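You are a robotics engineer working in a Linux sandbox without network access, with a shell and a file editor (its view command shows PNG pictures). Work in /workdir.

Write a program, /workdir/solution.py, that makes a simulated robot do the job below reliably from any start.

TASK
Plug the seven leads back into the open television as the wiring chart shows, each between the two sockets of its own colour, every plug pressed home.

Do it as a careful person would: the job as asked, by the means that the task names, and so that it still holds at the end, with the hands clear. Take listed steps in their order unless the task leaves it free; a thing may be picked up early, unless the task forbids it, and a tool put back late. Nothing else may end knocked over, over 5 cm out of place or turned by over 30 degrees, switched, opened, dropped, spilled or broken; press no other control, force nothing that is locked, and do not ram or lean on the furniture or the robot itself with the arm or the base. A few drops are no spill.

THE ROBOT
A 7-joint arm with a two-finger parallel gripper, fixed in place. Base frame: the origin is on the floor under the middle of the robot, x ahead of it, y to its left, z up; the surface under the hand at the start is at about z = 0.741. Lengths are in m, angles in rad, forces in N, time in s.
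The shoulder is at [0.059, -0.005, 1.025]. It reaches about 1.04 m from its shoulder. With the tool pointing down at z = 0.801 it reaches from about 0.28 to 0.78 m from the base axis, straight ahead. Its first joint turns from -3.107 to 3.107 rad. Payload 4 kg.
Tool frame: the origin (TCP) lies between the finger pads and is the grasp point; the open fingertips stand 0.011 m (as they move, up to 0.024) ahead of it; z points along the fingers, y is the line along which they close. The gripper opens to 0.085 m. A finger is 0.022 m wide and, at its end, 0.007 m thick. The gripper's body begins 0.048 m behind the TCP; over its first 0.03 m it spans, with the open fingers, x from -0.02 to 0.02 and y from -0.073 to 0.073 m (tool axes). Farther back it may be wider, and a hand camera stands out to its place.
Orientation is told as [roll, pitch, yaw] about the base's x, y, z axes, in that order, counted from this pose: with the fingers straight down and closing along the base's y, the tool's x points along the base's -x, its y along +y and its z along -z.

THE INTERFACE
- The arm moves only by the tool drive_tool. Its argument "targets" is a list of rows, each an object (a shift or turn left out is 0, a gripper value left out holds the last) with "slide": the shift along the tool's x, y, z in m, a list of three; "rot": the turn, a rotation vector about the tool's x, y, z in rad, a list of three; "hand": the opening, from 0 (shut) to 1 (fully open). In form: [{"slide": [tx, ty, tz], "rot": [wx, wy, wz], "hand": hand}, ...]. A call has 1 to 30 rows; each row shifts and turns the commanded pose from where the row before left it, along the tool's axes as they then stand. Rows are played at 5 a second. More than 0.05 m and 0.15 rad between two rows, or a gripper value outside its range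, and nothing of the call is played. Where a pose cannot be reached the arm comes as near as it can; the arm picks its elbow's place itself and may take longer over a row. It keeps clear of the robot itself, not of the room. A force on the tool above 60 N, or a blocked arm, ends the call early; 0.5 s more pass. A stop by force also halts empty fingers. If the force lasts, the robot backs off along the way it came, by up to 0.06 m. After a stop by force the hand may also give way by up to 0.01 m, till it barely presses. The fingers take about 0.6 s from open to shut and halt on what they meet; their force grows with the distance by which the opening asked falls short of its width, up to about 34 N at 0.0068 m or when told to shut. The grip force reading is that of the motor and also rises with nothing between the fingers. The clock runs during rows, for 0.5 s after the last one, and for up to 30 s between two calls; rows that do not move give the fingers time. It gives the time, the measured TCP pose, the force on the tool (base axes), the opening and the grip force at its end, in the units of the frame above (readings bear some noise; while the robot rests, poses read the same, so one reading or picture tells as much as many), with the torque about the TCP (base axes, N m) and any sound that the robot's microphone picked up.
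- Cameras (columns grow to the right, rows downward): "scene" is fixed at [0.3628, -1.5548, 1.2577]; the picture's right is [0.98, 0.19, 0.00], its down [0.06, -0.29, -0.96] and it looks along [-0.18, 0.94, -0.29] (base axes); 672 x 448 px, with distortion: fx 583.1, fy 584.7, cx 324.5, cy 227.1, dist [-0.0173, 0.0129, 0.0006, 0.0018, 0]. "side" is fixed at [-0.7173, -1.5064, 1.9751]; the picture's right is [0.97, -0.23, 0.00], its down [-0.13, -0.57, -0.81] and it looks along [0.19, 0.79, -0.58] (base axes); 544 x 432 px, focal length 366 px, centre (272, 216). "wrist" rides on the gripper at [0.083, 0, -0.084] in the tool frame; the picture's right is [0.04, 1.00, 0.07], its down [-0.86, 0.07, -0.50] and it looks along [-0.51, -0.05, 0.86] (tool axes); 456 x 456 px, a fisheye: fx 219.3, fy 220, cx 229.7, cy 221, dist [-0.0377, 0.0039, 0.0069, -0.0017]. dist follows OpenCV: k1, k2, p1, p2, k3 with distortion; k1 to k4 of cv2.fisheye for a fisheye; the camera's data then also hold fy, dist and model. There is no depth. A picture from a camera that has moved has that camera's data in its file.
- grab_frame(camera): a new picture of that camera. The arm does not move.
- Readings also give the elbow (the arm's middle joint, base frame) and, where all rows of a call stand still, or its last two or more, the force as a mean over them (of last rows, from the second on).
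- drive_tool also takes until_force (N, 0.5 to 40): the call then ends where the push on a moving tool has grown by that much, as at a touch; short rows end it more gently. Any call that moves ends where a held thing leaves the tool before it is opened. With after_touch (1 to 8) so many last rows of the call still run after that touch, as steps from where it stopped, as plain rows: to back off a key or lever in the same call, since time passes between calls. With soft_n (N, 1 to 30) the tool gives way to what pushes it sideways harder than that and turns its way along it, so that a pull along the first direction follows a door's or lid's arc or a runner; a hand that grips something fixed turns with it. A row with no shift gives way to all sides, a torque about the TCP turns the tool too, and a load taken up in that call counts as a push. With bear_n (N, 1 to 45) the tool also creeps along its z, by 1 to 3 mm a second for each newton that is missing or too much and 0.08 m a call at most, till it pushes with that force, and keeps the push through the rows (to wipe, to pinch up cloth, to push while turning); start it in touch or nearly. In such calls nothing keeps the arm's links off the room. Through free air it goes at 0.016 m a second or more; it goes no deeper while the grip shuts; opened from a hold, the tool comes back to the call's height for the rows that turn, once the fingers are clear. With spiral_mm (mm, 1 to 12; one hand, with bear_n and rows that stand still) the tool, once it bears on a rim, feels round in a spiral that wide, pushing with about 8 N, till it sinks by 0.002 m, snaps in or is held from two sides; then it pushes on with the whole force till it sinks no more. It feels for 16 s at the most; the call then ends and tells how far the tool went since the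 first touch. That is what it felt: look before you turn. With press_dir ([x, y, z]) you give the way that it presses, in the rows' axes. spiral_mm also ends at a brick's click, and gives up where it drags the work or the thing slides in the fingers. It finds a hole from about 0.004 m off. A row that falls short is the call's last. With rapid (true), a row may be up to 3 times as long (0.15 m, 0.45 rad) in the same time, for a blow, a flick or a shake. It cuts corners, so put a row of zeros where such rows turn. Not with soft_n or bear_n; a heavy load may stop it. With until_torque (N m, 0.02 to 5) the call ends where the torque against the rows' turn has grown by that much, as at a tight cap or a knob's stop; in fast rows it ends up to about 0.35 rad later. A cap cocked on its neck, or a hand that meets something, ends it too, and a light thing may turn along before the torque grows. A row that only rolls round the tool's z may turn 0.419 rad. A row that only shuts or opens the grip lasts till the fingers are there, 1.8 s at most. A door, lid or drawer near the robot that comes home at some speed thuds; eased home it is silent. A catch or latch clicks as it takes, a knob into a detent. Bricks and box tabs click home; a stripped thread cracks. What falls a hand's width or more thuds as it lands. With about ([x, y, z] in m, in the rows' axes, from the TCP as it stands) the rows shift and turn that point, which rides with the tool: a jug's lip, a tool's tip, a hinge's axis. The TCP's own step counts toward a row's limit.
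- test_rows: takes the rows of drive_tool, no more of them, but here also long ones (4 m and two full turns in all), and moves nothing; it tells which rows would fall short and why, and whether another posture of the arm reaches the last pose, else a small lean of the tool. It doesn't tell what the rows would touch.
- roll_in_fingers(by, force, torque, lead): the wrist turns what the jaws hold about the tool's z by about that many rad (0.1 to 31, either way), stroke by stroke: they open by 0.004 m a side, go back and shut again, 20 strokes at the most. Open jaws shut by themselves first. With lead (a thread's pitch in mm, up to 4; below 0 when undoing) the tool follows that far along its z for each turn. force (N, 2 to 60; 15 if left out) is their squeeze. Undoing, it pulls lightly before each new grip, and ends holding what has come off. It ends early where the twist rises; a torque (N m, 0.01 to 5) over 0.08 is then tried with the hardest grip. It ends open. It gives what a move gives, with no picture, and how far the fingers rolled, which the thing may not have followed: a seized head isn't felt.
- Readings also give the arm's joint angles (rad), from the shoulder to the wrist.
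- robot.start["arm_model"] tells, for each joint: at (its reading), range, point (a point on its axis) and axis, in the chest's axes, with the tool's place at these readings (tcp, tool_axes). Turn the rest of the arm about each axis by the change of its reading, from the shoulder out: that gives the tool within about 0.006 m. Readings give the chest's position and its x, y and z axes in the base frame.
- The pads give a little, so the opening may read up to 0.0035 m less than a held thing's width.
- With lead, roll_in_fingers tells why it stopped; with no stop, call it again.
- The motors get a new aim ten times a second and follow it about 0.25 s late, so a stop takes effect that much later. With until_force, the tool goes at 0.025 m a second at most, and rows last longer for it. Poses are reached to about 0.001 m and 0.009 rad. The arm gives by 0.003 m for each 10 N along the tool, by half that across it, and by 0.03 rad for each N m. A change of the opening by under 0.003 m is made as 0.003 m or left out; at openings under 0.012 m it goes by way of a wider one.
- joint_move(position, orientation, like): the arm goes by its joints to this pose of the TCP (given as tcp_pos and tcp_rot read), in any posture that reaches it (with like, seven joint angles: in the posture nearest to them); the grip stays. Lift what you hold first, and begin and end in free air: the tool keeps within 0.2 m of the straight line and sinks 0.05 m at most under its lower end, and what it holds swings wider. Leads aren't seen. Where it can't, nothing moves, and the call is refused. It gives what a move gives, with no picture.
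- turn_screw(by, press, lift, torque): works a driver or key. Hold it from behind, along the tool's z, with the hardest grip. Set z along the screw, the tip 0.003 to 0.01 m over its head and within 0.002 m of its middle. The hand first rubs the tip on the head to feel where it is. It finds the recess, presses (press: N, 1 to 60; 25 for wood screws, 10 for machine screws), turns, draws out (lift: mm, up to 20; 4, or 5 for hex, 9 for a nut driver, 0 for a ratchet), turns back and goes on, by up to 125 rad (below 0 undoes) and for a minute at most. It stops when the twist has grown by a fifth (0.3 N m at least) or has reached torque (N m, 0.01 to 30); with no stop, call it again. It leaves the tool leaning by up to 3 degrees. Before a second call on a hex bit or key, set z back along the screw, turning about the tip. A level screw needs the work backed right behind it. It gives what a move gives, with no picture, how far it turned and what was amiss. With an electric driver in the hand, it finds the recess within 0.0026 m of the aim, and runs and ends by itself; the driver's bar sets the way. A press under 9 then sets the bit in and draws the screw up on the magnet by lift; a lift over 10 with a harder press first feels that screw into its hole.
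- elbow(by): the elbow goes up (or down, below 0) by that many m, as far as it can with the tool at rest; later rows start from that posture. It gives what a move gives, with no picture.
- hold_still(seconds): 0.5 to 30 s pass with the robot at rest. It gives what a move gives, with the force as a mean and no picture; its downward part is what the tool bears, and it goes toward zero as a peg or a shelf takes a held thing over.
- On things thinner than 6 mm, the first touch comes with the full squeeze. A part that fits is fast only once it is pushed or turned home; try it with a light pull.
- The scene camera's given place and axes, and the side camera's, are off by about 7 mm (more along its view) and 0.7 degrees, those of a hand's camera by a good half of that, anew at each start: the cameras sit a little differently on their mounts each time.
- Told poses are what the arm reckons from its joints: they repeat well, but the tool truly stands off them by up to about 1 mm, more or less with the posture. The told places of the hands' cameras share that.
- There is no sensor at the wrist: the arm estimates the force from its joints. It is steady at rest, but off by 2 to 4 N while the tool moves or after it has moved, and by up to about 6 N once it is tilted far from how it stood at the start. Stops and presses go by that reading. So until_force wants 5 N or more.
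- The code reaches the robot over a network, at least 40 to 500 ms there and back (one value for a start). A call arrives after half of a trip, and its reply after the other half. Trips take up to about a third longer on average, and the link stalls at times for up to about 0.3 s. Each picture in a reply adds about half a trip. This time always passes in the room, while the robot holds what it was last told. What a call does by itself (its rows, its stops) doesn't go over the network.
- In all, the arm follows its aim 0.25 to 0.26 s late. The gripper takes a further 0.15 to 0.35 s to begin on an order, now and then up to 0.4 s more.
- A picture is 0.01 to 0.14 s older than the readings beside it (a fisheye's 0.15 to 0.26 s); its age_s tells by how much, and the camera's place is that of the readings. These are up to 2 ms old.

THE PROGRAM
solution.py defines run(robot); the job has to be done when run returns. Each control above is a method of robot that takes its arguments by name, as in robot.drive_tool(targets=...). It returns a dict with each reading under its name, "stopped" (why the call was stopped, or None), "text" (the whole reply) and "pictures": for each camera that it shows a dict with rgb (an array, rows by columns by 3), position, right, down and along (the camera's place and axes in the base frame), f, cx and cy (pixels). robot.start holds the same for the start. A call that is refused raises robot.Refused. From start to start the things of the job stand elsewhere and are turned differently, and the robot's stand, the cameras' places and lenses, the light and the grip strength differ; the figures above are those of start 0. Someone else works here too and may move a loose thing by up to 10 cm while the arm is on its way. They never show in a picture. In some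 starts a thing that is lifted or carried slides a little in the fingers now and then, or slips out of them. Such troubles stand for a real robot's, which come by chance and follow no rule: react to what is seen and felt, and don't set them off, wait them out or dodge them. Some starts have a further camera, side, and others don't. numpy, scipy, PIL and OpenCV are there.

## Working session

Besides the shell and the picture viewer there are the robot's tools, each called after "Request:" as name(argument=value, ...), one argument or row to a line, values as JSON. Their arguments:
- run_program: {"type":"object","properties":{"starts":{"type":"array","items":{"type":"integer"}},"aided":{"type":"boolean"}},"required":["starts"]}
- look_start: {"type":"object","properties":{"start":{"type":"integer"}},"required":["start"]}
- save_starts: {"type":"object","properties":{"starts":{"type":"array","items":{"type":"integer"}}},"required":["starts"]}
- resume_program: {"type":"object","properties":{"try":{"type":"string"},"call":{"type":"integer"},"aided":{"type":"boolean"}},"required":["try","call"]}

Start 0 reads:
time_s: 0.0
tcp_pos: [0.482, -0.2352, 1.0017]
tcp_rot: [0.0, 0.002, 0.002]
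ft_force: [0.0, 0.0, 0.0]
wrist_torque: [0.0, 0.0, 0.0]
grip_width: 0.0851
finger_force: 0.1
joint angles: [-0.171, 0.475, 0.536, 1.435, -0.244, 1.299, -2.416]
elbow: [0.2522, -0.039, 1.3971]
chest position: [-0.0002, -0.0001, 1.0248]
chest axes: [[1.0, 0.0001, 0.0], [-0.0001, 1.0, 0.0], [0.0, 0.0, 1.0]]
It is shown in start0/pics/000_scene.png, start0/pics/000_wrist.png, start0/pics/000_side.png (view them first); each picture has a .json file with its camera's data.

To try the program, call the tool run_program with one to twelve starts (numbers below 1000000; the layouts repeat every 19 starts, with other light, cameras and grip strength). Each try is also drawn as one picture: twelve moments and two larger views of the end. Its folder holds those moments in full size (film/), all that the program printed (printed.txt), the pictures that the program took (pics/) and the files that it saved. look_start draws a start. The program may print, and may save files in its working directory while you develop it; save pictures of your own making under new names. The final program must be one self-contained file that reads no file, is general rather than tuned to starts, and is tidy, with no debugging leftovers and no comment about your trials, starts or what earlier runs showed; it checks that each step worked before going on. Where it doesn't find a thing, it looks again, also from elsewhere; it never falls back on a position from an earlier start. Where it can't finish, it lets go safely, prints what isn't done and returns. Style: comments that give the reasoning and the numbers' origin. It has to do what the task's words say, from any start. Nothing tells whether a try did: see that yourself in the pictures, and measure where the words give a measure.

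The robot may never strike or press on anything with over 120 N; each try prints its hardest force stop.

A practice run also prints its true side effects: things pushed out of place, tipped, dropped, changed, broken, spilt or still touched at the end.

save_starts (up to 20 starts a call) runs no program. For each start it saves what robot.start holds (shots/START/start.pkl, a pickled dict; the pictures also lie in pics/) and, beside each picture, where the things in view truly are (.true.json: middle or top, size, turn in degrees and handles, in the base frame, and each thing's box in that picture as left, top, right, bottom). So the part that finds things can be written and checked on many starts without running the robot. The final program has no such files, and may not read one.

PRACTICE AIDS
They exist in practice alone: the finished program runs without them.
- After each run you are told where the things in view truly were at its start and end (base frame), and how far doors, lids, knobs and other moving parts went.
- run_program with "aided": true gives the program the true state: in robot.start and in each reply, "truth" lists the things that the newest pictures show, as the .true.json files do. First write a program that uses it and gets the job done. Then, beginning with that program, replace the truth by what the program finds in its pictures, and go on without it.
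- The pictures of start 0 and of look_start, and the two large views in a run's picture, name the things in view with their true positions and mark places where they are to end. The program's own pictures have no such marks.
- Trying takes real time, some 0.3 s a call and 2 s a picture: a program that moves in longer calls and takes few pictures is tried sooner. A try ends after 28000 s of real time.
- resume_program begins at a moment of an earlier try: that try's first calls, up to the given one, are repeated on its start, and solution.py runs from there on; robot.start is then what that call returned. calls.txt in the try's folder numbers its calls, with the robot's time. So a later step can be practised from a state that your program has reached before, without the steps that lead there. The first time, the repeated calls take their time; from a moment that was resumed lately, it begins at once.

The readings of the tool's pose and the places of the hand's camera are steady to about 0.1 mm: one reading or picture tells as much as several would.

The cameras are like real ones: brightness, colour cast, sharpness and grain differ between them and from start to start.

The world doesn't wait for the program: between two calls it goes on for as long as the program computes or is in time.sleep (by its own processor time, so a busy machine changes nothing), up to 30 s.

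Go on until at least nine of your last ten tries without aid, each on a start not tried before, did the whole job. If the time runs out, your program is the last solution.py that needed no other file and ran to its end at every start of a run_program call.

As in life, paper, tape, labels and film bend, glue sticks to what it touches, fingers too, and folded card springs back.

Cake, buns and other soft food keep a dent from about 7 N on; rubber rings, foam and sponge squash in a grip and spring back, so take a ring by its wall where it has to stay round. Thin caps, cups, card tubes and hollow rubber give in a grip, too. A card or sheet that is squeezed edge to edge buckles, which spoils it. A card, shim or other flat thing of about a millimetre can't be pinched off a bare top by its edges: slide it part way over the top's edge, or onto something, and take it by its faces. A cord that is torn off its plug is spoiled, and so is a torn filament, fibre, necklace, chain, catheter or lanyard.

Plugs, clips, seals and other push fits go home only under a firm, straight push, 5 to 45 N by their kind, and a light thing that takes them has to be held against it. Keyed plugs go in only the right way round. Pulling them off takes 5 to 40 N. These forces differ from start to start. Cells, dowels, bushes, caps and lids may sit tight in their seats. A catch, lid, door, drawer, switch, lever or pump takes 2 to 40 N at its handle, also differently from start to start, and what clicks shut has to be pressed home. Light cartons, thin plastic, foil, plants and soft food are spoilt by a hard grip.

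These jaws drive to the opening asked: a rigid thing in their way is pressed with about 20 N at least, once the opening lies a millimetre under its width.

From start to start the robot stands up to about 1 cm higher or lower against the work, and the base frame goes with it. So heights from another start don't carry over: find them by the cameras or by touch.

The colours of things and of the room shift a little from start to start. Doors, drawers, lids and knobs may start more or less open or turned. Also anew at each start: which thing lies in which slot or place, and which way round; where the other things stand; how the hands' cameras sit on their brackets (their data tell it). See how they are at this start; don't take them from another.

```bash
cd /workdir; ls -laR . | head -50; cat start0/pics/*.json; nproc; free -g; python3 -c "import cv2, scipy, numpy; print(cv2.__version__, scipy.__version__, numpy.__version__)"; pip list 2>/dev/null
```

```text
.:
total 16
drwxr-xr-x  4 agent agent 4096 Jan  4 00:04 .
drwxr-xr-x 22 root  root  4096 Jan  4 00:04 ..
drwxr-xr-x  2 agent agent 4096 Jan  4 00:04 pics
drwxr-xr-x  3 agent agent 4096 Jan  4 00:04 start0

./pics:
total 8
drwxr-xr-x 2 agent agent 4096 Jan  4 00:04 .
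drwxr-xr-x 4 agent agent 4096 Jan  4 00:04 ..

./start0:
total 12
drwxr-xr-x 3 agent agent 4096 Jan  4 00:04 .
drwxr-xr-x 4 agent agent 4096 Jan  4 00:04 ..
drwxr-xr-x 2 agent agent 4096 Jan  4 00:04 pics

./start0/pics:
total 1096
drwxr-xr-x 2 agent agent   4096 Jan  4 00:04 .
drwxr-xr-x 3 agent agent   4096 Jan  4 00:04 ..
-rw-r--r-- 1 agent agent    276 Jan  1  1970 000_scene.json
-rw-r--r-- 1 agent agent 466392 Jan  1  1970 000_scene.png
-rw-r--r-- 1 agent agent    200 Jan  1  1970 000_side.json
-rw-r--r-- 1 agent agent 349394 Jan  1  1970 000_side.png
-rw-r--r-- 1 agent agent    277 Jan  1  1970 000_wrist.json
-rw-r--r-- 1 agent agent 282307 Jan  1  1970 000_wrist.png
{"position": [0.3628, -1.5548, 1.2577], "right": [0.9816, 0.1909, 0.0], "down": [0.0558, -0.2872, -0.9563], "along": [-0.1825, 0.9387, -0.2925], "f": 583.1, "cx": 324.5, "cy": 227.1, "fy": 584.7, "dist": [-0.0173, 0.0129, 0.0006, 0.0018, 0], "model": "radial", "age_s": 0.035}{"position": [-0.7173, -1.5064, 1.9751], "right": [0.9732, -0.2299, 0.0], "down": [-0.1341, -0.5675, -0.8124], "along": [0.1868, 0.7906, -0.5831], "f": 365.9, "cx": 272.0, "cy": 216.0, "age_s": 0.018}{"position": [0.3995, -0.2355, 1.0857], "right": [-0.0377, 0.9966, -0.0738], "down": [0.8612, 0.0699, 0.5033], "along": [0.5068, -0.0446, -0.861], "f": 219.3, "cx": 229.7, "cy": 221.0, "fy": 220.0, "dist": [-0.0377, 0.0039, 0.0069, -0.0017], "model": "fisheye", "age_s": 0.198}2
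               total        used        free      shared  buff/cache   available
Mem:               3           0           3           0           0           3
Swap:              0           0           0
4.12.0 1.16.1 2.3.5
```

View /workdir/start0/pics/000_scene.png

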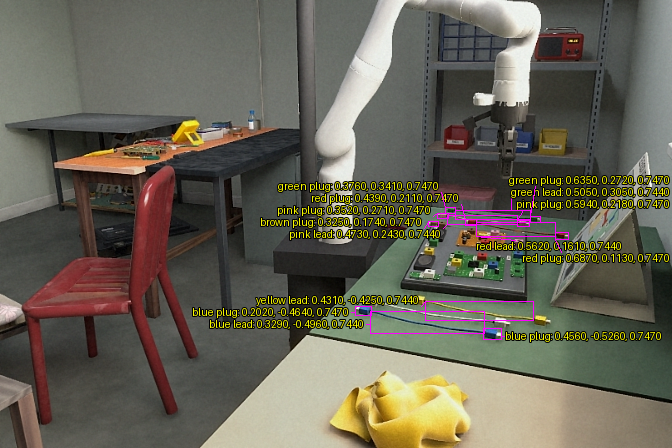

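View /workdir/start0/pics/000_wrist.png

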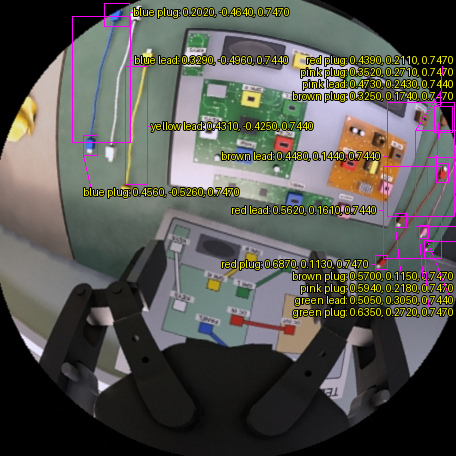

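View /workdir/start0/pics/000_side.png

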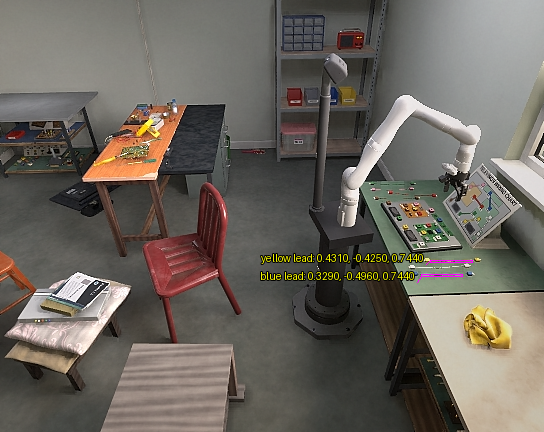

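Request:
save_starts(
  starts=[0,1,2,3,4,5,6,7],
)

```text
shots/0: start.pkl, pics/000_scene.true.json, pics/000_wrist.true.json, pics/000_side.true.json
shots/1: start.pkl, pics/000_scene.true.json, pics/000_wrist.true.json, pics/000_side.true.json
shots/2: start.pkl, pics/000_scene.true.json, pics/000_wrist.true.json, pics/000_side.true.json
shots/3: start.pkl, pics/000_scene.true.json, pics/000_wrist.true.json, pics/000_side.true.json
shots/4: start.pkl, pics/000_scene.true.json, pics/000_wrist.true.json, pics/000_side.true.json
shots/5: start.pkl, pics/000_scene.true.json, pics/000_wrist.true.json, pics/000_side.true.json
shots/6: start.pkl, pics/000_scene.true.json, pics/000_wrist.true.json, pics/000_side.true.json
shots/7: start.pkl, pics/000_scene.true.json, pics/000_wrist.true.json, pics/000_side.true.json
```

```bash
cd /workdir; ls -R shots/0; cat shots/0/pics/000_wrist.true.json; echo; cat shots/0/pics/000_scene.true.json; echo; python3 -c "
import pickle
d=pickle.load(open('shots/0/start.pkl','rb'))
for k,v in d.items():
    if k=='pictures':
        for c,p in v.items(): print(c,{a:(b if a!='rgb' else b.shape) for a,b in p.items()})
    else: print(k,v)
"
```

```text
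shots/0:
pics
start.pkl

shots/0/pics:
000_scene.json
000_scene.png
000_scene.true.json
000_side.json
000_side.png
000_side.true.json
000_wrist.json
000_wrist.png
000_wrist.true.json
{"time_s": 0.0, "things": [{"name": "brown lead", "centre": [0.448, 0.144, 0.744], "corners": [[0.555, 0.119, 0.747], [0.341, 0.17, 0.747], [0.341, 0.17, 0.747], [0.555, 0.119, 0.747]], "top_z": 0.747, "box": [387, 102, 454, 216]}, {"name": "brown plug", "centre": [0.325, 0.174, 0.747], "size": [0.018, 0.012, 0.028], "yaw": -104.0, "tilt": 90, "foot_top_z": [0.741, 0.753], "box": [434, 106, 452, 132]}, {"name": "brown plug", "centre": [0.57, 0.115, 0.747], "size": [0.018, 0.012, 0.028], "yaw": -104.0, "tilt": 90, "foot_top_z": [0.741, 0.753], "box": [395, 213, 406, 227]}, {"name": "pink lead", "centre": [0.473, 0.243, 0.744], "corners": [[0.579, 0.221, 0.747], [0.579, 0.221, 0.747], [0.367, 0.268, 0.747], [0.367, 0.268, 0.747]], "top_z": 0.747, "box": [415, 130, 468, 226]}, {"name": "pink plug", "centre": [0.352, 0.271, 0.747], "size": [0.018, 0.012, 0.028], "yaw": -102.0, "tilt": 90, "foot_top_z": [0.741, 0.753], "box": [456, 136, 464, 151]}, {"name": "pink plug", "centre": [0.594, 0.218, 0.747], "size": [0.018, 0.012, 0.028], "yaw": -102.0, "tilt": 90, "foot_top_z": [0.741, 0.753], "box": [419, 225, 428, 238]}, {"name": "red lead", "centre": [0.562, 0.161, 0.744], "corners": [[0.672, 0.119, 0.747], [0.454, 0.206, 0.747], [0.454, 0.206, 0.747], [0.672, 0.119, 0.747]], "top_z": 0.747, "box": [383, 166, 441, 258]}, {"name": "red plug", "centre": [0.439, 0.211, 0.747], "size": [0.018, 0.012, 0.028], "yaw": -112.0, "tilt": 90, "foot_top_z": [0.741, 0.753], "box": [436, 163, 448, 182]}, {"name": "red plug", "centre": [0.687, 0.113, 0.747], "size": [0.018, 0.012, 0.028], "yaw": -112.0, "tilt": 90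, "foot_top_z": [0.741, 0.753], "box": [375, 255, 387, 269]}, {"name": "blue lead", "centre": [0.329, -0.496, 0.744], "corners": [[0.441, -0.523, 0.747], [0.217, -0.467, 0.747], [0.217, -0.467, 0.747], [0.441, -0.523, 0.747]], "top_z": 0.747, "box": [72, 16, 130, 142]}, {"name": "blue plug", "centre": [0.202, -0.464, 0.747], "size": [0.018, 0.012, 0.028], "yaw": -104.0, "tilt": 90, "foot_top_z": [0.741, 0.753], "box": [104, 3, 129, 26]}, {"name": "blue plug", "centre": [0.456, -0.526, 0.747], "size": [0.018, 0.012, 0.028], "yaw": -104.0, "tilt": 90, "foot_top_z": [0.741, 0.753], "box": [83, 135, 97, 155]}, {"name": "green lead", "centre": [0.505, 0.305, 0.744], "corners": [[0.62, 0.276, 0.747], [0.392, 0.337, 0.747], [0.392, 0.337, 0.747], [0.62, 0.276, 0.747]], "top_z": 0.747, "box": [427, 157, 470, 241]}, {"name": "green plug", "centre": [0.376, 0.341, 0.747], "size": [0.018, 0.012, 0.028], "yaw": -105.0, "tilt": 90, "foot_top_z": [0.741, 0.753]}, {"name": "green plug", "centre": [0.635, 0.272, 0.747], "size": [0.018, 0.012, 0.028], "yaw": -105.0, "tilt": 90, "foot_top_z": [0.741, 0.753], "box": [424, 240, 433, 251]}, {"name": "yellow lead", "centre": [0.431, -0.425, 0.744], "corners": [[0.538, -0.449, 0.747], [0.325, -0.398, 0.747], [0.325, -0.398, 0.747], [0.538, -0.449, 0.747]], "top_z": 0.747, "box": [125, 66, 147, 184]}]}
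{"time_s": 0.0, "things": [{"name": "brown lead", "centre": [0.448, 0.144, 0.744], "corners": [[0.555, 0.119, 0.747], [0.341, 0.17, 0.747], [0.341, 0.17, 0.747], [0.555, 0.119, 0.747]], "top_z": 0.747}, {"name": "brown plug", "centre": [0.325, 0.174, 0.747], "size": [0.018, 0.012, 0.028], "yaw": -104.0, "tilt": 90, "foot_top_z": [0.741, 0.753], "box": [428, 221, 438, 226]}, {"name": "brown plug", "centre": [0.57, 0.115, 0.747], "size": [0.018, 0.012, 0.028], "yaw": -104.0, "tilt": 90, "foot_top_z": [0.741, 0.753]}, {"name": "pink lead", "centre": [0.473, 0.243, 0.744], "corners": [[0.579, 0.221, 0.747], [0.579, 0.221, 0.747], [0.367, 0.268, 0.747], [0.367, 0.268, 0.747]], "top_z": 0.747, "box": [447, 215, 517, 224]}, {"name": "pink plug", "centre": [0.352, 0.271, 0.747], "size": [0.018, 0.012, 0.028], "yaw": -102.0, "tilt": 90, "foot_top_z": [0.741, 0.753], "box": [437, 213, 448, 218]}, {"name": "pink plug", "centre": [0.594, 0.218, 0.747], "size": [0.018, 0.012, 0.028], "yaw": -102.0, "tilt": 90, "foot_top_z": [0.741, 0.753], "box": [517, 220, 529, 226]}, {"name": "red lead", "centre": [0.562, 0.161, 0.744], "corners": [[0.672, 0.119, 0.747], [0.454, 0.206, 0.747], [0.454, 0.206, 0.747], [0.672, 0.119, 0.747]], "top_z": 0.747, "box": [476, 222, 555, 236]}, {"name": "red plug", "centre": [0.439, 0.211, 0.747], "size": [0.018, 0.012, 0.028], "yaw": -112.0, "tilt": 90, "foot_top_z": [0.741, 0.753], "box": [465, 219, 476, 225]}, {"name": "red plug", "centre": [0.687, 0.113, 0.747], "size": [0.018, 0.012, 0.028], "yaw": -112.0, "tilt": 90, "foot_top_z": [0.741, 0.753], "box": [555, 232, 568, 239]}, {"name": "blue lead", "centre": [0.329, -0.496, 0.744], "corners": [[0.441, -0.523, 0.747], [0.217, -0.467, 0.747], [0.217, -0.467, 0.747], [0.441, -0.523, 0.747]], "top_z": 0.747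, "box": [370, 311, 484, 333]}, {"name": "blue plug", "centre": [0.202, -0.464, 0.747], "size": [0.018, 0.012, 0.028], "yaw": -104.0, "tilt": 90, "foot_top_z": [0.741, 0.753], "box": [355, 306, 371, 315]}, {"name": "blue plug", "centre": [0.456, -0.526, 0.747], "size": [0.018, 0.012, 0.028], "yaw": -104.0, "tilt": 90, "foot_top_z": [0.741, 0.753], "box": [483, 328, 501, 339]}, {"name": "green lead", "centre": [0.505, 0.305, 0.744], "corners": [[0.62, 0.276, 0.747], [0.392, 0.337, 0.747], [0.392, 0.337, 0.747], [0.62, 0.276, 0.747]], "top_z": 0.747, "box": [455, 210, 530, 219]}, {"name": "green plug", "centre": [0.376, 0.341, 0.747], "size": [0.018, 0.012, 0.028], "yaw": -105.0, "tilt": 90, "foot_top_z": [0.741, 0.753], "box": [445, 207, 455, 213]}, {"name": "green plug", "centre": [0.635, 0.272, 0.747], "size": [0.018, 0.012, 0.028], "yaw": -105.0, "tilt": 90, "foot_top_z": [0.741, 0.753], "box": [530, 216, 540, 222]}, {"name": "yellow lead", "centre": [0.431, -0.425, 0.744], "corners": [[0.538, -0.449, 0.747], [0.325, -0.398, 0.747], [0.325, -0.398, 0.747], [0.538, -0.449, 0.747]], "top_z": 0.747, "box": [425, 301, 533, 320]}]}
stopped None
text time_s: 0.0
tcp_pos: [0.482, -0.2352, 1.0017]
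tcp_rot: [0.0, 0.002, 0.002]
ft_force: [0.0, 0.0, 0.0]
wrist_torque: [0.0, 0.0, 0.0]
grip_width: 0.0851
finger_force: 0.1
joint angles: [-0.171, 0.475, 0.536, 1.435, -0.244, 1.299, -2.416]
elbow: [0.2522, -0.039, 1.3971]
chest position: [-0.0002, -0.0001, 1.0248]
chest axes: [[1.0, 0.0001, 0.0], [-0.0001, 1.0, 0.0], [0.0, 0.0, 1.0]]
time_s 0.0
tcp_pos [0.482, -0.2352, 1.0017]
tcp_rot [0.0, 0.002, 0.002]
ft_force [0.0, 0.0, 0.0]
wrist_torque [0.0, 0.0, 0.0]
grip_width 0.0851
finger_force 0.1
joint angles [-0.171, 0.475, 0.536, 1.435, -0.244, 1.299, -2.416]
elbow [0.2522, -0.039, 1.3971]
chest position [-0.0002, -0.0001, 1.0248]
chest axes [[1.0, 0.0001, 0.0], [-0.0001, 1.0, 0.0], [0.0, 0.0, 1.0]]
scene {'position': array([ 0.3628, -1.5548,  1.2577]), 'right': array([0.9816, 0.1909, 0.    ]), 'down': array([ 0.0558, -0.2872, -0.9563]), 'along': array([-0.1825,  0.9387, -0.2925]), 'f': 583.1, 'cx': 324.5, 'cy': 227.1, 'fy': 584.7, 'dist': array([-0.0173,  0.0129,  0.0006,  0.0018,  0.    ]), 'model': 'radial', 'age_s': 0.035, 'rgb': (448, 672, 3)}
wrist {'position': array([ 0.3995, -0.2355,  1.0857]), 'right': array([-0.0377,  0.9966, -0.0738]), 'down': array([0.8612, 0.0699, 0.5033]), 'along': array([ 0.5068, -0.0446, -0.861 ]), 'f': 219.3, 'cx': 229.7, 'cy': 221.0, 'fy': 220.0, 'dist': array([-0.0377,  0.0039,  0.0069, -0.0017]), 'model': 'fisheye', 'age_s': 0.198, 'rgb': (456, 456, 3)}
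side {'position': array([-0.7173, -1.5064,  1.9751]), 'right': array([ 0.9732, -0.2299,  0.    ]), 'down': array([-0.1341, -0.5675, -0.8124]), 'along': array([ 0.1868,  0.7906, -0.5831]), 'f': 365.9, 'cx': 272.0, 'cy': 216.0, 'age_s': 0.018, 'rgb': (432, 544, 3)}
arm_model {'at': [-0.17069, 0.47543, 0.53617, 1.43518, -0.24382, 1.298, -2.41554], 'range': [[-3.05433, 3.05433], [-2.19911, 2.19911], [-3.05433, 3.05433], [0.03491, 2.53073], [-3.05433, 3.05433], [-2.04204, 2.04204], [-3.05433, 3.05433]], 'point': [[0.06, 0.0, -0.1284], [0.0591, -0.0053, 0.0], [0.1529, -0.0279, 0.1871], [0.2516, -0.0394, 0.3726], [0.4057, -0.1675, 0.3149], [0.4822, -0.2349, 0.2864], [0.4822, -0.2349, 0.1189]], 'axis': [[0.0, 0.0, 1.0], [0.1699, 0.9855, 0.0], [-0.451, 0.0778, -0.8891], [0.5937, 0.77, -0.2338], [-0.7213, 0.638, 0.2697], [0.6622, 0.7493, -0.0013], [0.001, 0.0008, 1.0]], 'slides': [False, False, False, False, False, False, False], 'tcp': [0.482, -0.235, -0.0231], 'tool_axes': [[-1.0, -0.0022, 0.001], [-0.0022, 1.0, -0.0008], [-0.001, -0.0008, -1.0]]}
```

```bash
cd /workdir; mkdir -p v; python3 -c "
import cv2,numpy as np
ims=[cv2.imread(f'shots/{i}/pics/000_wrist.png') for i in range(8)]
cv2.imwrite('v/w.png',np.vstack([np.hstack(ims[:4]),np.hstack(ims[4:])]))
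ims=[cv2.resize(cv2.imread(f'shots/{i}/pics/000_scene.png'),(672,448)) for i in range(8)]
cv2.imwrite('v/s.png',np.vstack([np.hstack(ims[:3]),np.hstack(ims[3:6])]))
im=cv2.imread('shots/0/pics/000_wrist.png')
cv2.imwrite('v/w0.png',cv2.resize(im,None,fx=3,fy=3,interpolation=cv2.INTER_CUBIC))
import pickle
for i in range(8):
    d=pickle.load(open(f'shots/{i}/start.pkl','rb'))
    print(d['tcp_pos'],d['tcp_rot'],d['chest position'],[(k,p['rgb'].shape,p['position'].tolist(),p['f']) for k,p in d['pictures'].items()])
"
```

```text
[0.482, -0.2352, 1.0017] [0.0, 0.002, 0.002] [-0.0002, -0.0001, 1.0248] [('scene', (448, 672, 3), [0.3628, -1.5548, 1.2577], 583.1), ('wrist', (456, 456, 3), [0.3995, -0.2355, 1.0857], 219.3), ('side', (432, 544, 3), [-0.7173, -1.5064, 1.9751], 365.9)]
[0.4962, 0.0305, 1.0424] [0.0, 0.0, 0.0] [0.0, 0.0001, 1.0247] [('scene', (448, 672, 3), [-0.7116, -0.9282, 2.3104], 350.6), ('wrist', (456, 456, 3), [0.4165, 0.0302, 1.1222], 214.9), ('side', (432, 544, 3), [-0.004, -0.8075, 2.31], 328.3)]
[0.5377, -0.0798, 1.0173] [0.0, -0.002, 0.0] [-0.0, 0.0001, 1.0249] [('scene', (448, 672, 3), [0.6357, -1.3299, 1.2625], 443.7), ('wrist', (456, 456, 3), [0.4521, -0.0763, 1.096], 217.4), ('side', (432, 544, 3), [-0.1782, -1.832, 1.2634], 270.3)]
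[0.5434, -0.0024, 1.0101] [0.0, 0.0, 0.0] [0.0, 0.0002, 1.0246] [('scene', (448, 672, 3), [-0.1876, -1.7328, 2.0881], 409.1), ('wrist', (456, 456, 3), [0.4633, 0.0026, 1.0889], 212.0), ('side', (432, 544, 3), [-2.3272, 1.9259, 2.3351], 312.4)]
[0.443, 0.0906, 1.0807] [0.0, 0.0, 0.0] [-0.0, -0.0001, 1.0248] [('scene', (448, 672, 3), [-1.562, -1.5075, 1.9584], 392.1), ('wrist', (456, 456, 3), [0.3573, 0.0962, 1.1637], 217.1), ('side', (432, 544, 3), [-0.5866, -1.3534, 1.7908], 305.0)]
[0.2841, 0.3851, 1.0031] [0.002, 0.0, 0.0] [0.0001, 0.0, 1.0248] [('scene', (448, 672, 3), [-0.2466, -1.6626, 1.7028], 457.7), ('wrist', (456, 456, 3), [0.2024, 0.3827, 1.0858], 230.8), ('side', (432, 544, 3), [-1.2335, -1.4025, 1.4592], 261.7)]
[0.5105, -0.1872, 0.9947] [0.0, 0.0, 0.0] [0.0001, 0.0001, 1.0249] [('scene', (448, 672, 3), [-0.0829, -1.2617, 1.4438], 398.0), ('wrist', (456, 456, 3), [0.4321, -0.1841, 1.0725], 226.2), ('side', (432, 544, 3), [-0.7554, -1.3053, 2.2691], 346.8)]
[0.3058, 0.3215, 1.0395] [0.0, 0.0, 0.0] [0.0001, -0.0002, 1.0247] [('scene', (448, 672, 3), [0.143, -1.2619, 1.1393], 527.4), ('wrist', (456, 456, 3), [0.2258, 0.3186, 1.1239], 223.1), ('side', (432, 544, 3), [-0.5571, -1.4336, 2.0578], 375.3)]
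```

View /workdir/v/w.png

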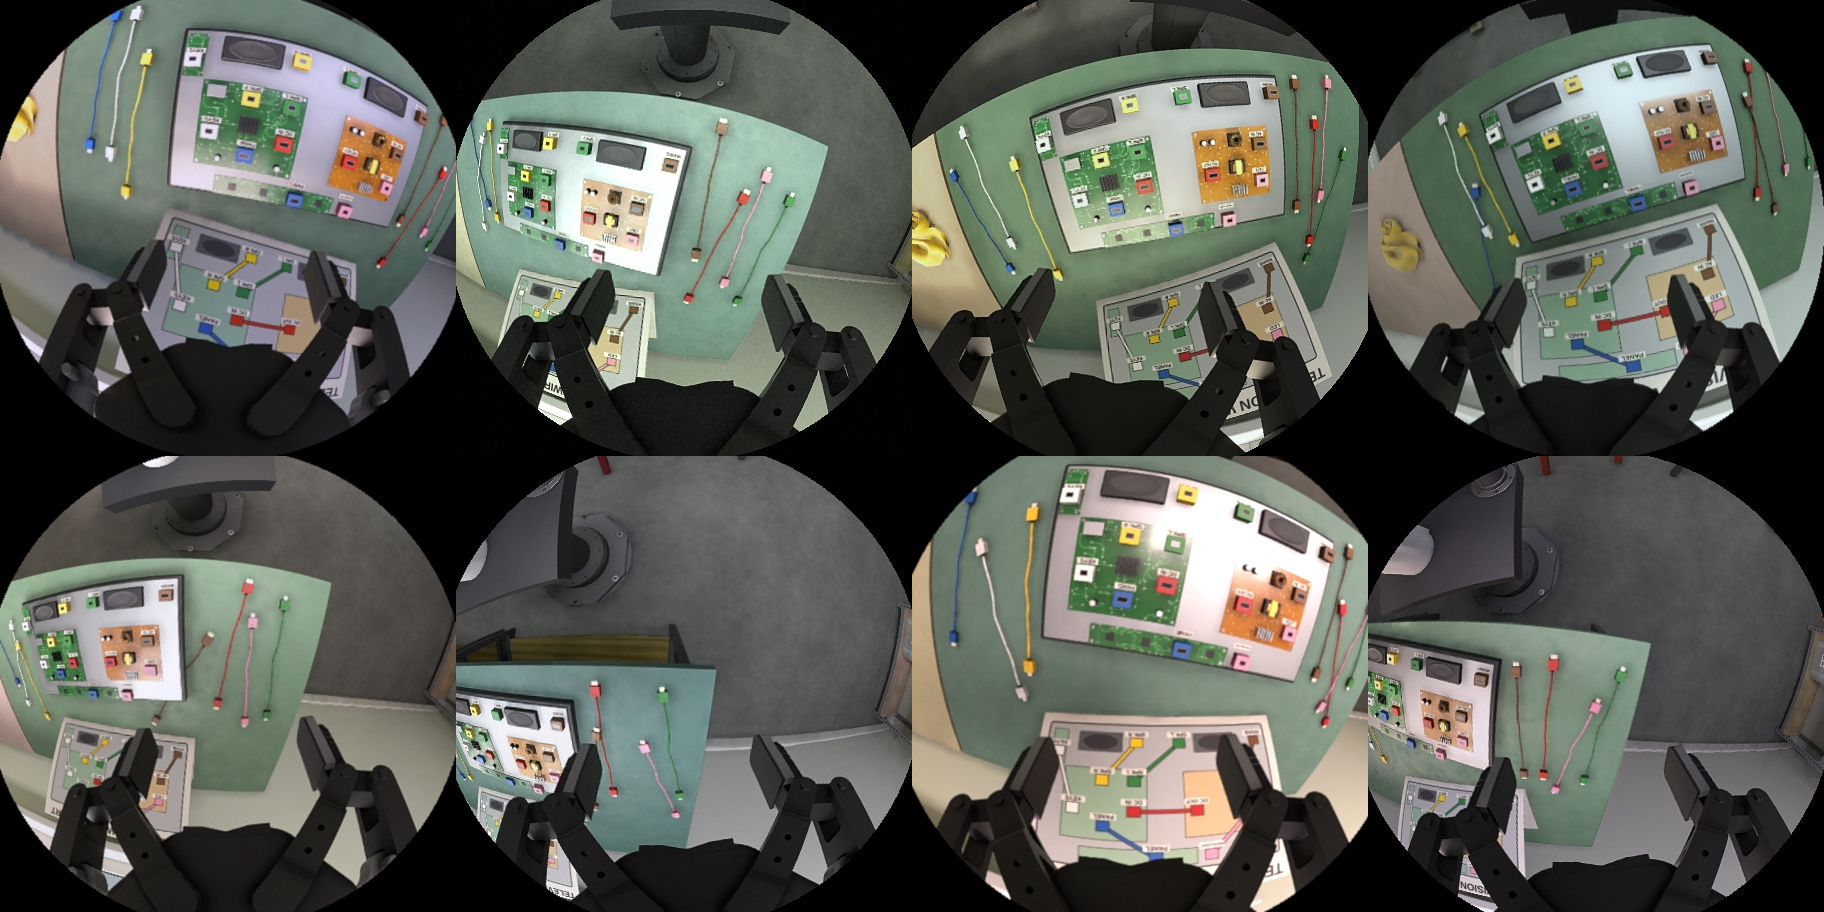

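View /workdir/v/s.png

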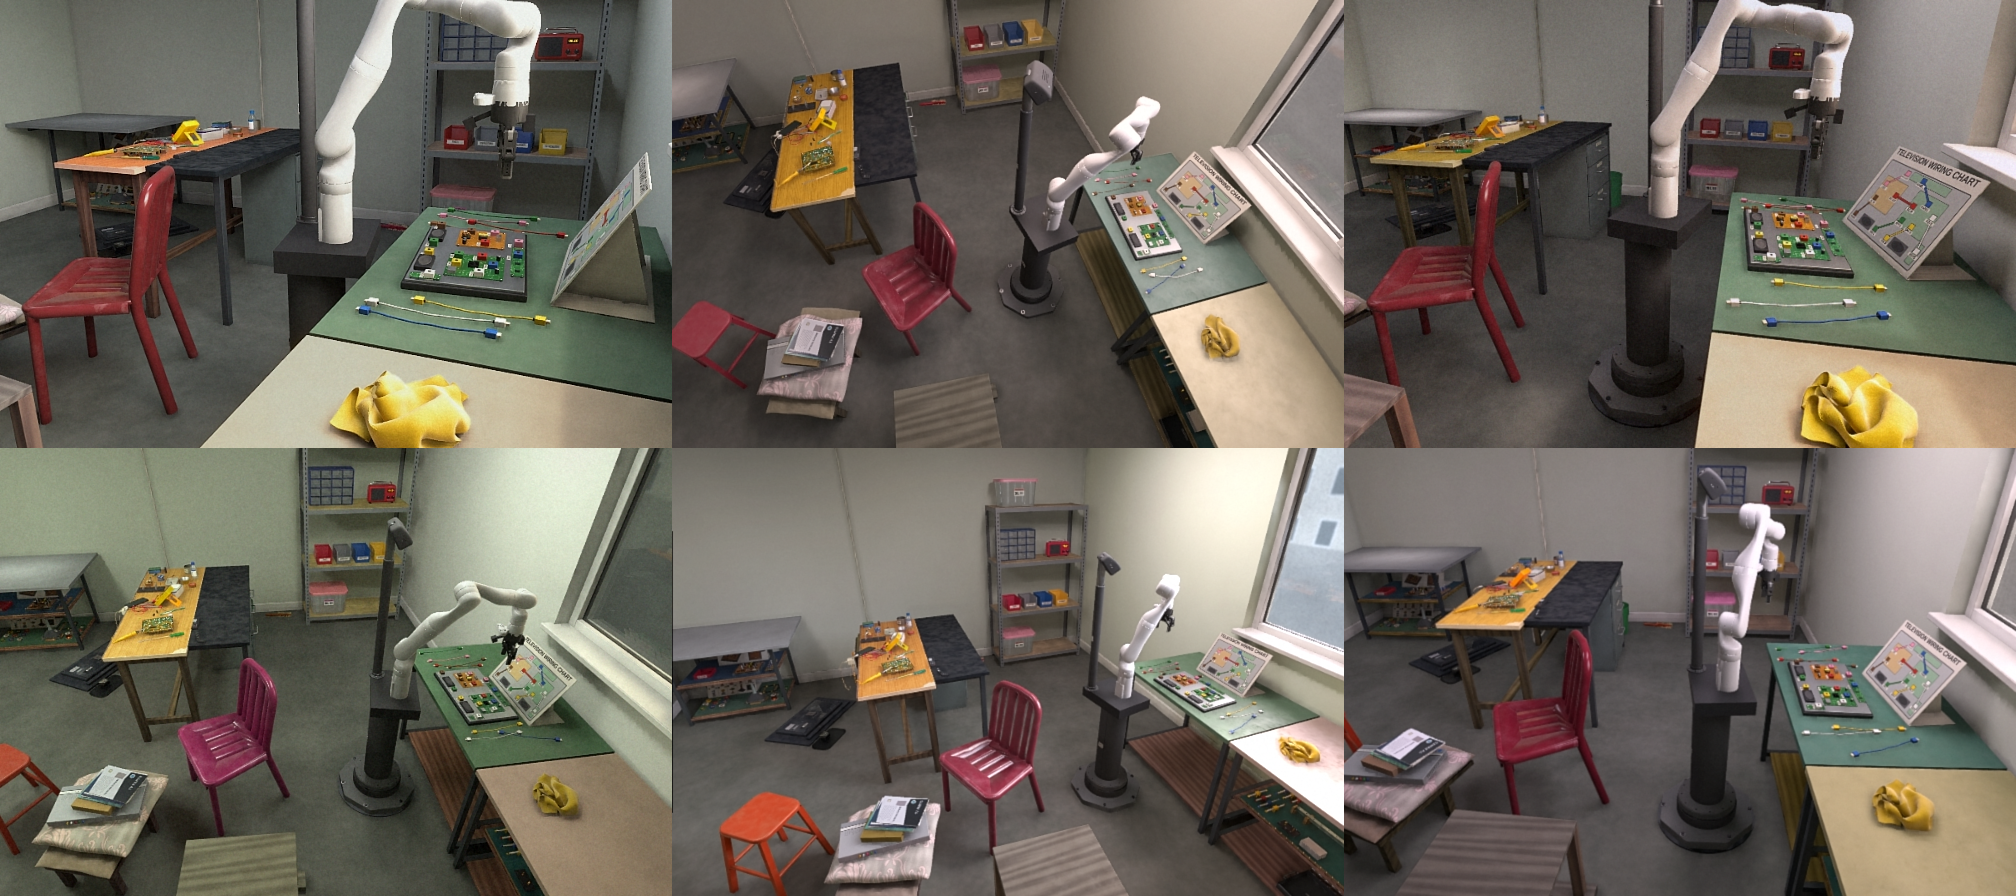

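View /workdir/v/w0.png

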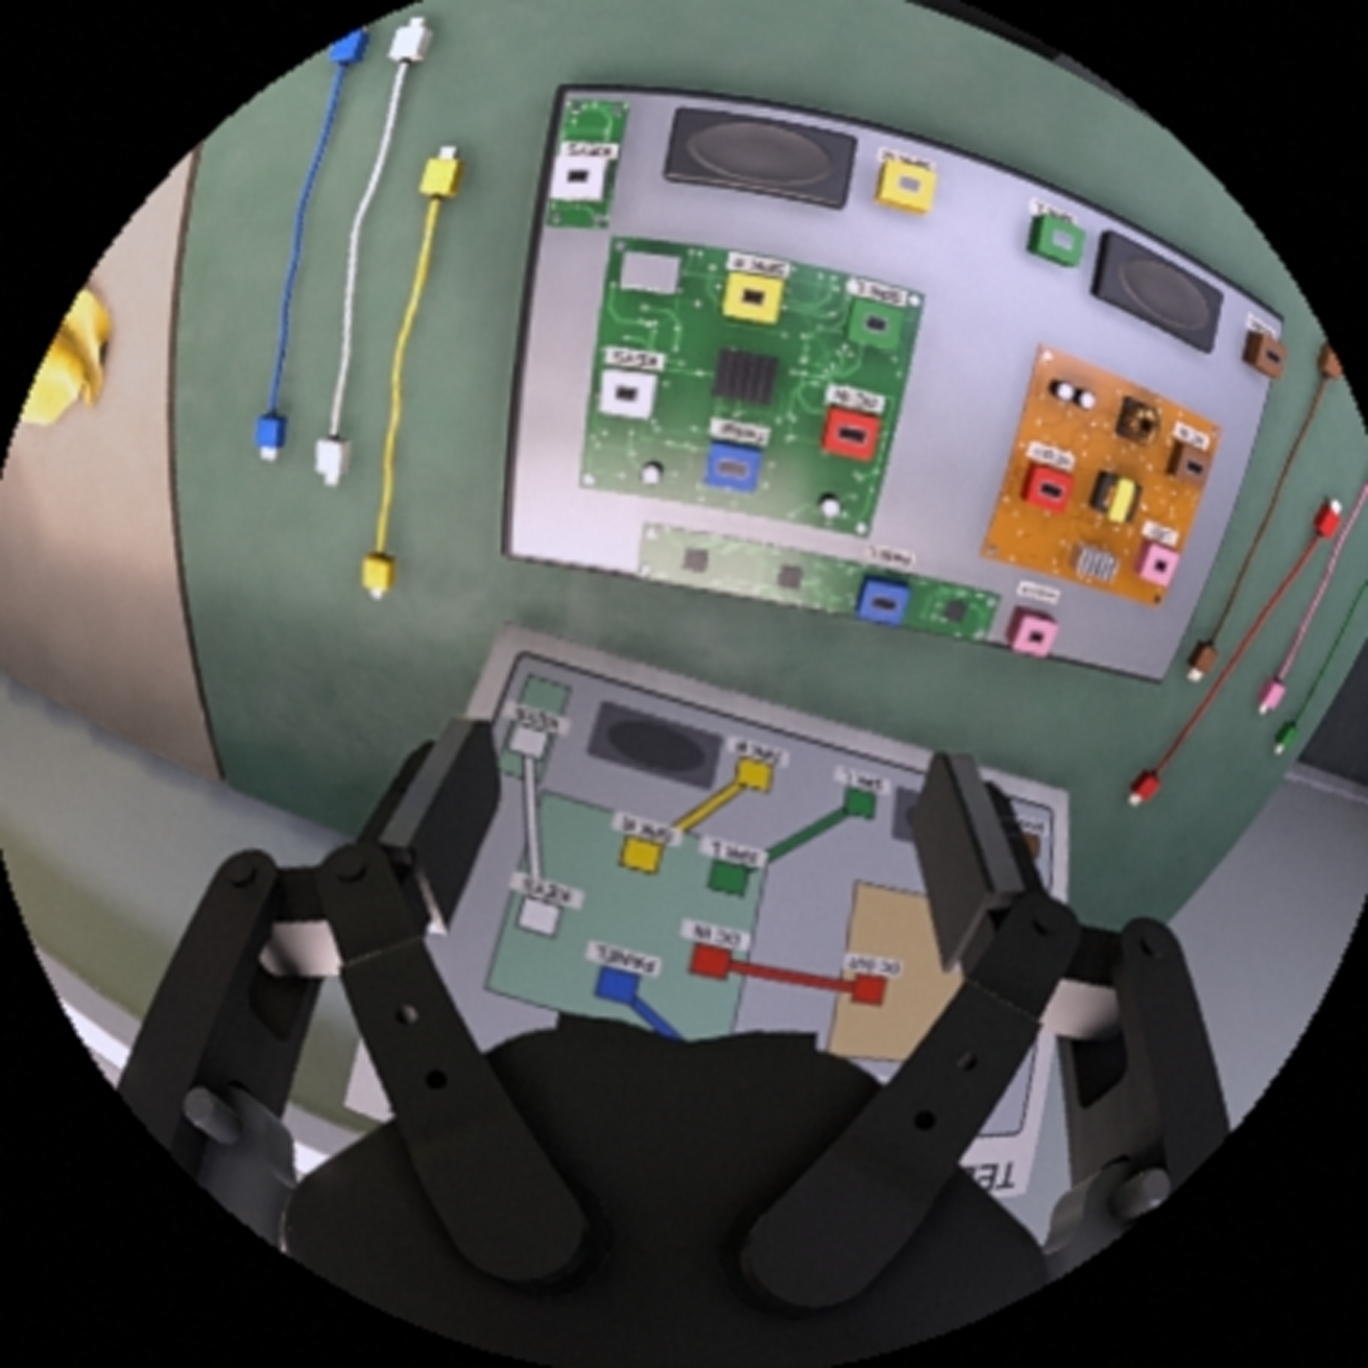

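```bash
cd /workdir; cat > base.py <<'EOF'
import numpy as np, pickle, time
from scipy.spatial.transform import Rotation as Rot
R0=np.diag([-1.,1.,-1.])
def rpy2R(r): return Rot.from_euler('xyz',r).as_matrix()@R0
def R2rpy(R): return Rot.from_matrix(R@R0).as_euler('xyz')
def pose(yaw,pitch=0,roll=0): return rpy2R([roll,pitch,yaw])
class A:
    def __init__(s,robot):
        s.r=robot; s.last=robot.start; s.log=[]
    @property
    def p(s): return np.array(s.last['tcp_pos'])
    @property
    def R(s): return rpy2R(s.last['tcp_rot'])
    def rows(s,p,R,step=0.045,astep=0.14,hand=None):
        p0,Ra=s.p,s.R
        w=Rot.from_matrix(Ra.T@R).as_rotvec()
        n=max(1,int(np.ceil(max(np.linalg.norm(p-p0)/step,np.linalg.norm(w)/astep))))
        rows=[];Rc=Ra
        for i in range(n):
            row={'slide':(Rc.T@(p-p0)/n).tolist(),'rot':(w/n).tolist()}
            if hand is not None: row['hand']=hand
            rows.append(row); Rc=Rc@Rot.from_rotvec(w/n).as_matrix()
        return rows
    def go(s,p,R=None,step=0.045,astep=0.14,hand=None,**kw):
        p=np.array(p,float); R=s.R if R is None else R
        rows=s.rows(p,R,step,astep,hand)
        t=time.time()
        for i in range(0,len(rows),30):
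            s.last=s.r.drive_tool(targets=rows[i:i+30],**kw)
            if s.last['stopped']: break
        print('go',np.round(p,4),'err',np.round((s.p-p)*1e3,1),np.round(Rot.from_matrix(R.T@s.R).as_rotvec(),3),s.last['stopped'],'F',s.last['ft_force'],'q',s.last['joint angles'],'t',s.last['time_s'],round(time.time()-t,1),list(s.last.get('pictures',{})))
        return s.last
    def grip(s,h):
        s.last=s.r.drive_tool(targets=[{'hand':h},{},{}]); print('grip',s.last['grip_width'],s.last['finger_force'],s.last['ft_force'],s.last['stopped'])
    def pic(s,cam='wrist',tag=''):
        t=time.time()
        r=s.r.grab_frame(camera=cam)
        d=dict(r); d['tag']=tag; d['state']={k:v for k,v in s.last.items() if k!='pictures'}
        s.log.append(d); print('pic',len(s.log)-1,tag,round(time.time()-t,1))
        return r
    def save(s): pickle.dump(s.log,open('log.pkl','wb'))
EOF
cat base.py > solution.py; cat >> solution.py <<'EOF'
def run(robot):
    a=A(robot)
    r=a.go([0.48,-0.13,1.02],pose(0,0.35)); print(r['text']); print(r.keys())
    r=a.pic(); print(r['text'], r.keys()); print(r.get('truth'))
    a.go([0.45,-0.24,0.84],pose(0,0.2)); a.pic()
    a.go([0.50,-0.02,0.84],pose(0,0.2)); r=a.pic(); print(r.get('truth'))
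    a.go([0.36,-0.16,0.82],pose(0,0.0)); a.pic()
    a.go([0.40,-0.16,0.82],pose(1.57,0.0)); a.pic()
    a.go([0.45,0.2,0.85],pose(1.57,0.0)); a.pic()
    a.go([0.439,0.24,0.775],pose(1.57,0.0)); r=a.pic(); print(r.get('truth'))
    a.go([0.45,0.211,0.775],pose(0,-0.5)); a.pic()
    a.go([0.45,0.211,0.9],pose(0,0)); 
    a.go([0.33,-0.42,0.9],pose(0,0)); 
    a.go([0.33,-0.41,0.78],pose(0,0)); r=a.pic(); print(r.get('truth'))
    a.go([0.53,-0.45,0.78],pose(0,0)); a.pic()
    a.grip(0.0); a.pic()
    a.grip(0.21); a.pic()
    a.save()
EOF
```

```text
(no output)
```

Request:
run_program(
  starts=[0],
  aided=true,
)

```text
start 0: the program ran to its end; ended at 38 s after 26 calls; force stops 0; side effects: none; picture: runs/002_start0/film.png
truly, at the start (base frame, m): brown lead middle [0.448, 0.144, 0.744]; brown plug middle [0.325, 0.174, 0.747], turned -104.0 degrees; brown plug middle [0.57, 0.115, 0.747], turned -104.0 degrees; pink lead middle [0.473, 0.243, 0.744]; pink plug middle [0.352, 0.271, 0.747], turned -102.0 degrees; pink plug middle [0.594, 0.218, 0.747], turned -102.0 degrees; red lead middle [0.562, 0.161, 0.744]; red plug middle [0.439, 0.211, 0.747], turned -112.0 degrees; red plug middle [0.687, 0.113, 0.747], turned -112.0 degrees; blue lead middle [0.329, -0.496, 0.744]; blue plug middle [0.202, -0.464, 0.747], turned -104.0 degrees; blue plug middle [0.456, -0.526, 0.747], turned -104.0 degrees; green lead middle [0.505, 0.305, 0.744]; green plug middle [0.376, 0.341, 0.747], turned -105.0 degrees; green plug middle [0.635, 0.272, 0.747], turned -105.0 degrees; yellow lead middle [0.431, -0.425, 0.744]
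truly, at the end (base frame, m): brown plug middle [0.325, 0.174, 0.747], turned -104.0 degrees; pink lead middle [0.473, 0.243, 0.744]; pink plug middle [0.352, 0.271, 0.747], turned -102.0 degrees; red lead middle [0.562, 0.161, 0.744]; red plug middle [0.439, 0.211, 0.747], turned -112.0 degrees; red plug middle [0.687, 0.113, 0.747], turned -112.0 degrees; blue lead middle [0.329, -0.496, 0.744]; blue plug middle [0.202, -0.464, 0.747], turned -104.0 degrees; blue plug middle [0.456, -0.526, 0.747], turned -104.0 degrees; green lead middle [0.505, 0.305, 0.744]; green plug middle [0.376, 0.341, 0.747], turned -105.0 degrees; yellow lead middle [0.431, -0.425, 0.744]; yellow plug middle [0.309, -0.395, 0.747], turned -103.0 degrees; yellow plug middle [0.554, -0.453, 0.747], turned -103.0 degrees; white lead middle [0.344, -0.45, 0.744]; white plug middle [0.213, -0.421, 0.747], turned -102.0 degrees
.367, 0.268, 0.747], [0.367, 0.268, 0.747]], 'top_z': 0.747}, {'name': 'pink plug', 'centre': [0.352, 0.271, 0.747], 'size': [0.018, 0.012, 0.028], 'yaw': -102.0, 'tilt': 90, 'foot_top_z': [0.741, 0.753]}, {'name': 'pink plug', 'centre': [0.594, 0.218, 0.747], 'size': [0.018, 0.012, 0.028], 'yaw': -102.0, 'tilt': 90, 'foot_top_z': [0.741, 0.753]}, {'name': 'red lead', 'centre': [0.562, 0.161, 0.744], 'corners': [[0.672, 0.119, 0.747], [0.454, 0.206, 0.747], [0.454, 0.206, 0.747], [0.672, 0.119, 0.747]], 'top_z': 0.747}, {'name': 'red plug', 'centre': [0.439, 0.211, 0.747], 'size': [0.018, 0.012, 0.028], 'yaw': -112.0, 'tilt': 90, 'foot_top_z': [0.741, 0.753]}, {'name': 'red plug', 'centre': [0.687, 0.113, 0.747], 'size': [0.018, 0.012, 0.028], 'yaw': -112.0, 'tilt': 90, 'foot_top_z': [0.741, 0.753]}, {'name': 'blue lead', 'centre': [0.329, -0.496, 0.744], 'corners': [[0.441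, -0.523, 0.747], [0.217, -0.467, 0.747], [0.217, -0.467, 0.747], [0.441, -0.523, 0.747]], 'top_z': 0.747}, {'name': 'blue plug', 'centre': [0.202, -0.464, 0.747], 'size': [0.018, 0.012, 0.028], 'yaw': -104.0, 'tilt': 90, 'foot_top_z': [0.741, 0.753]}, {'name': 'blue plug', 'centre': [0.456, -0.526, 0.747], 'size': [0.018, 0.012, 0.028], 'yaw': -104.0, 'tilt': 90, 'foot_top_z': [0.741, 0.753]}, {'name': 'green lead', 'centre': [0.505, 0.305, 0.744], 'corners': [[0.62, 0.276, 0.747], [0.392, 0.337, 0.747], [0.392, 0.337, 0.747], [0.62, 0.276, 0.747]], 'top_z': 0.747}, {'name': 'green plug', 'centre': [0.376, 0.341, 0.747], 'size': [0.018, 0.012, 0.028], 'yaw': -105.0, 'tilt': 90, 'foot_top_z': [0.741, 0.753]}, {'name': 'green plug', 'centre': [0.635, 0.272, 0.747], 'size': [0.018, 0.012, 0.028], 'yaw': -105.0, 'tilt': 90, 'foot_top_z': [0.741, 0.753]}, {'name': 'yellow lead', 'centre': [0.431, -0.425, 0.744], 'corners': [[0.538, -0.449, 0.747], [0.325, -0.398, 0.747], [0.325, -0.398, 0.747], [0.538, -0.449, 0.747]], 'top_z': 0.747}, {'name': 'yellow plug', 'centre': [0.309, -0.395, 0.747], 'size': [0.018, 0.012, 0.028], 'yaw': -103.0, 'tilt': 90, 'foot_top_z': [0.741, 0.753]}, {'name': 'yellow plug', 'centre': [0.554, -0.453, 0.747], 'size': [0.018, 0.012, 0.028], 'yaw': -103.0, 'tilt': 90, 'foot_top_z': [0.741, 0.753]}]
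go [ 0.53 -0.45  0.78] err [-1.  -0.6 -0.8] [-0.     0.005  0.005] None F [-0.6, -0.7, -1.0] q [-0.452, 1.173, 0.85, 0.979, -0.803, 1.281, -1.986] t 33.0 0.8 []
pic 9  0.6
grip 0.0 27.0 [-1.0, -0.9, 0.2] None
pic 10  0.5
grip 0.0179 0.0 [-1.1, -0.9, 0.2] None
pic 11  0.7
```

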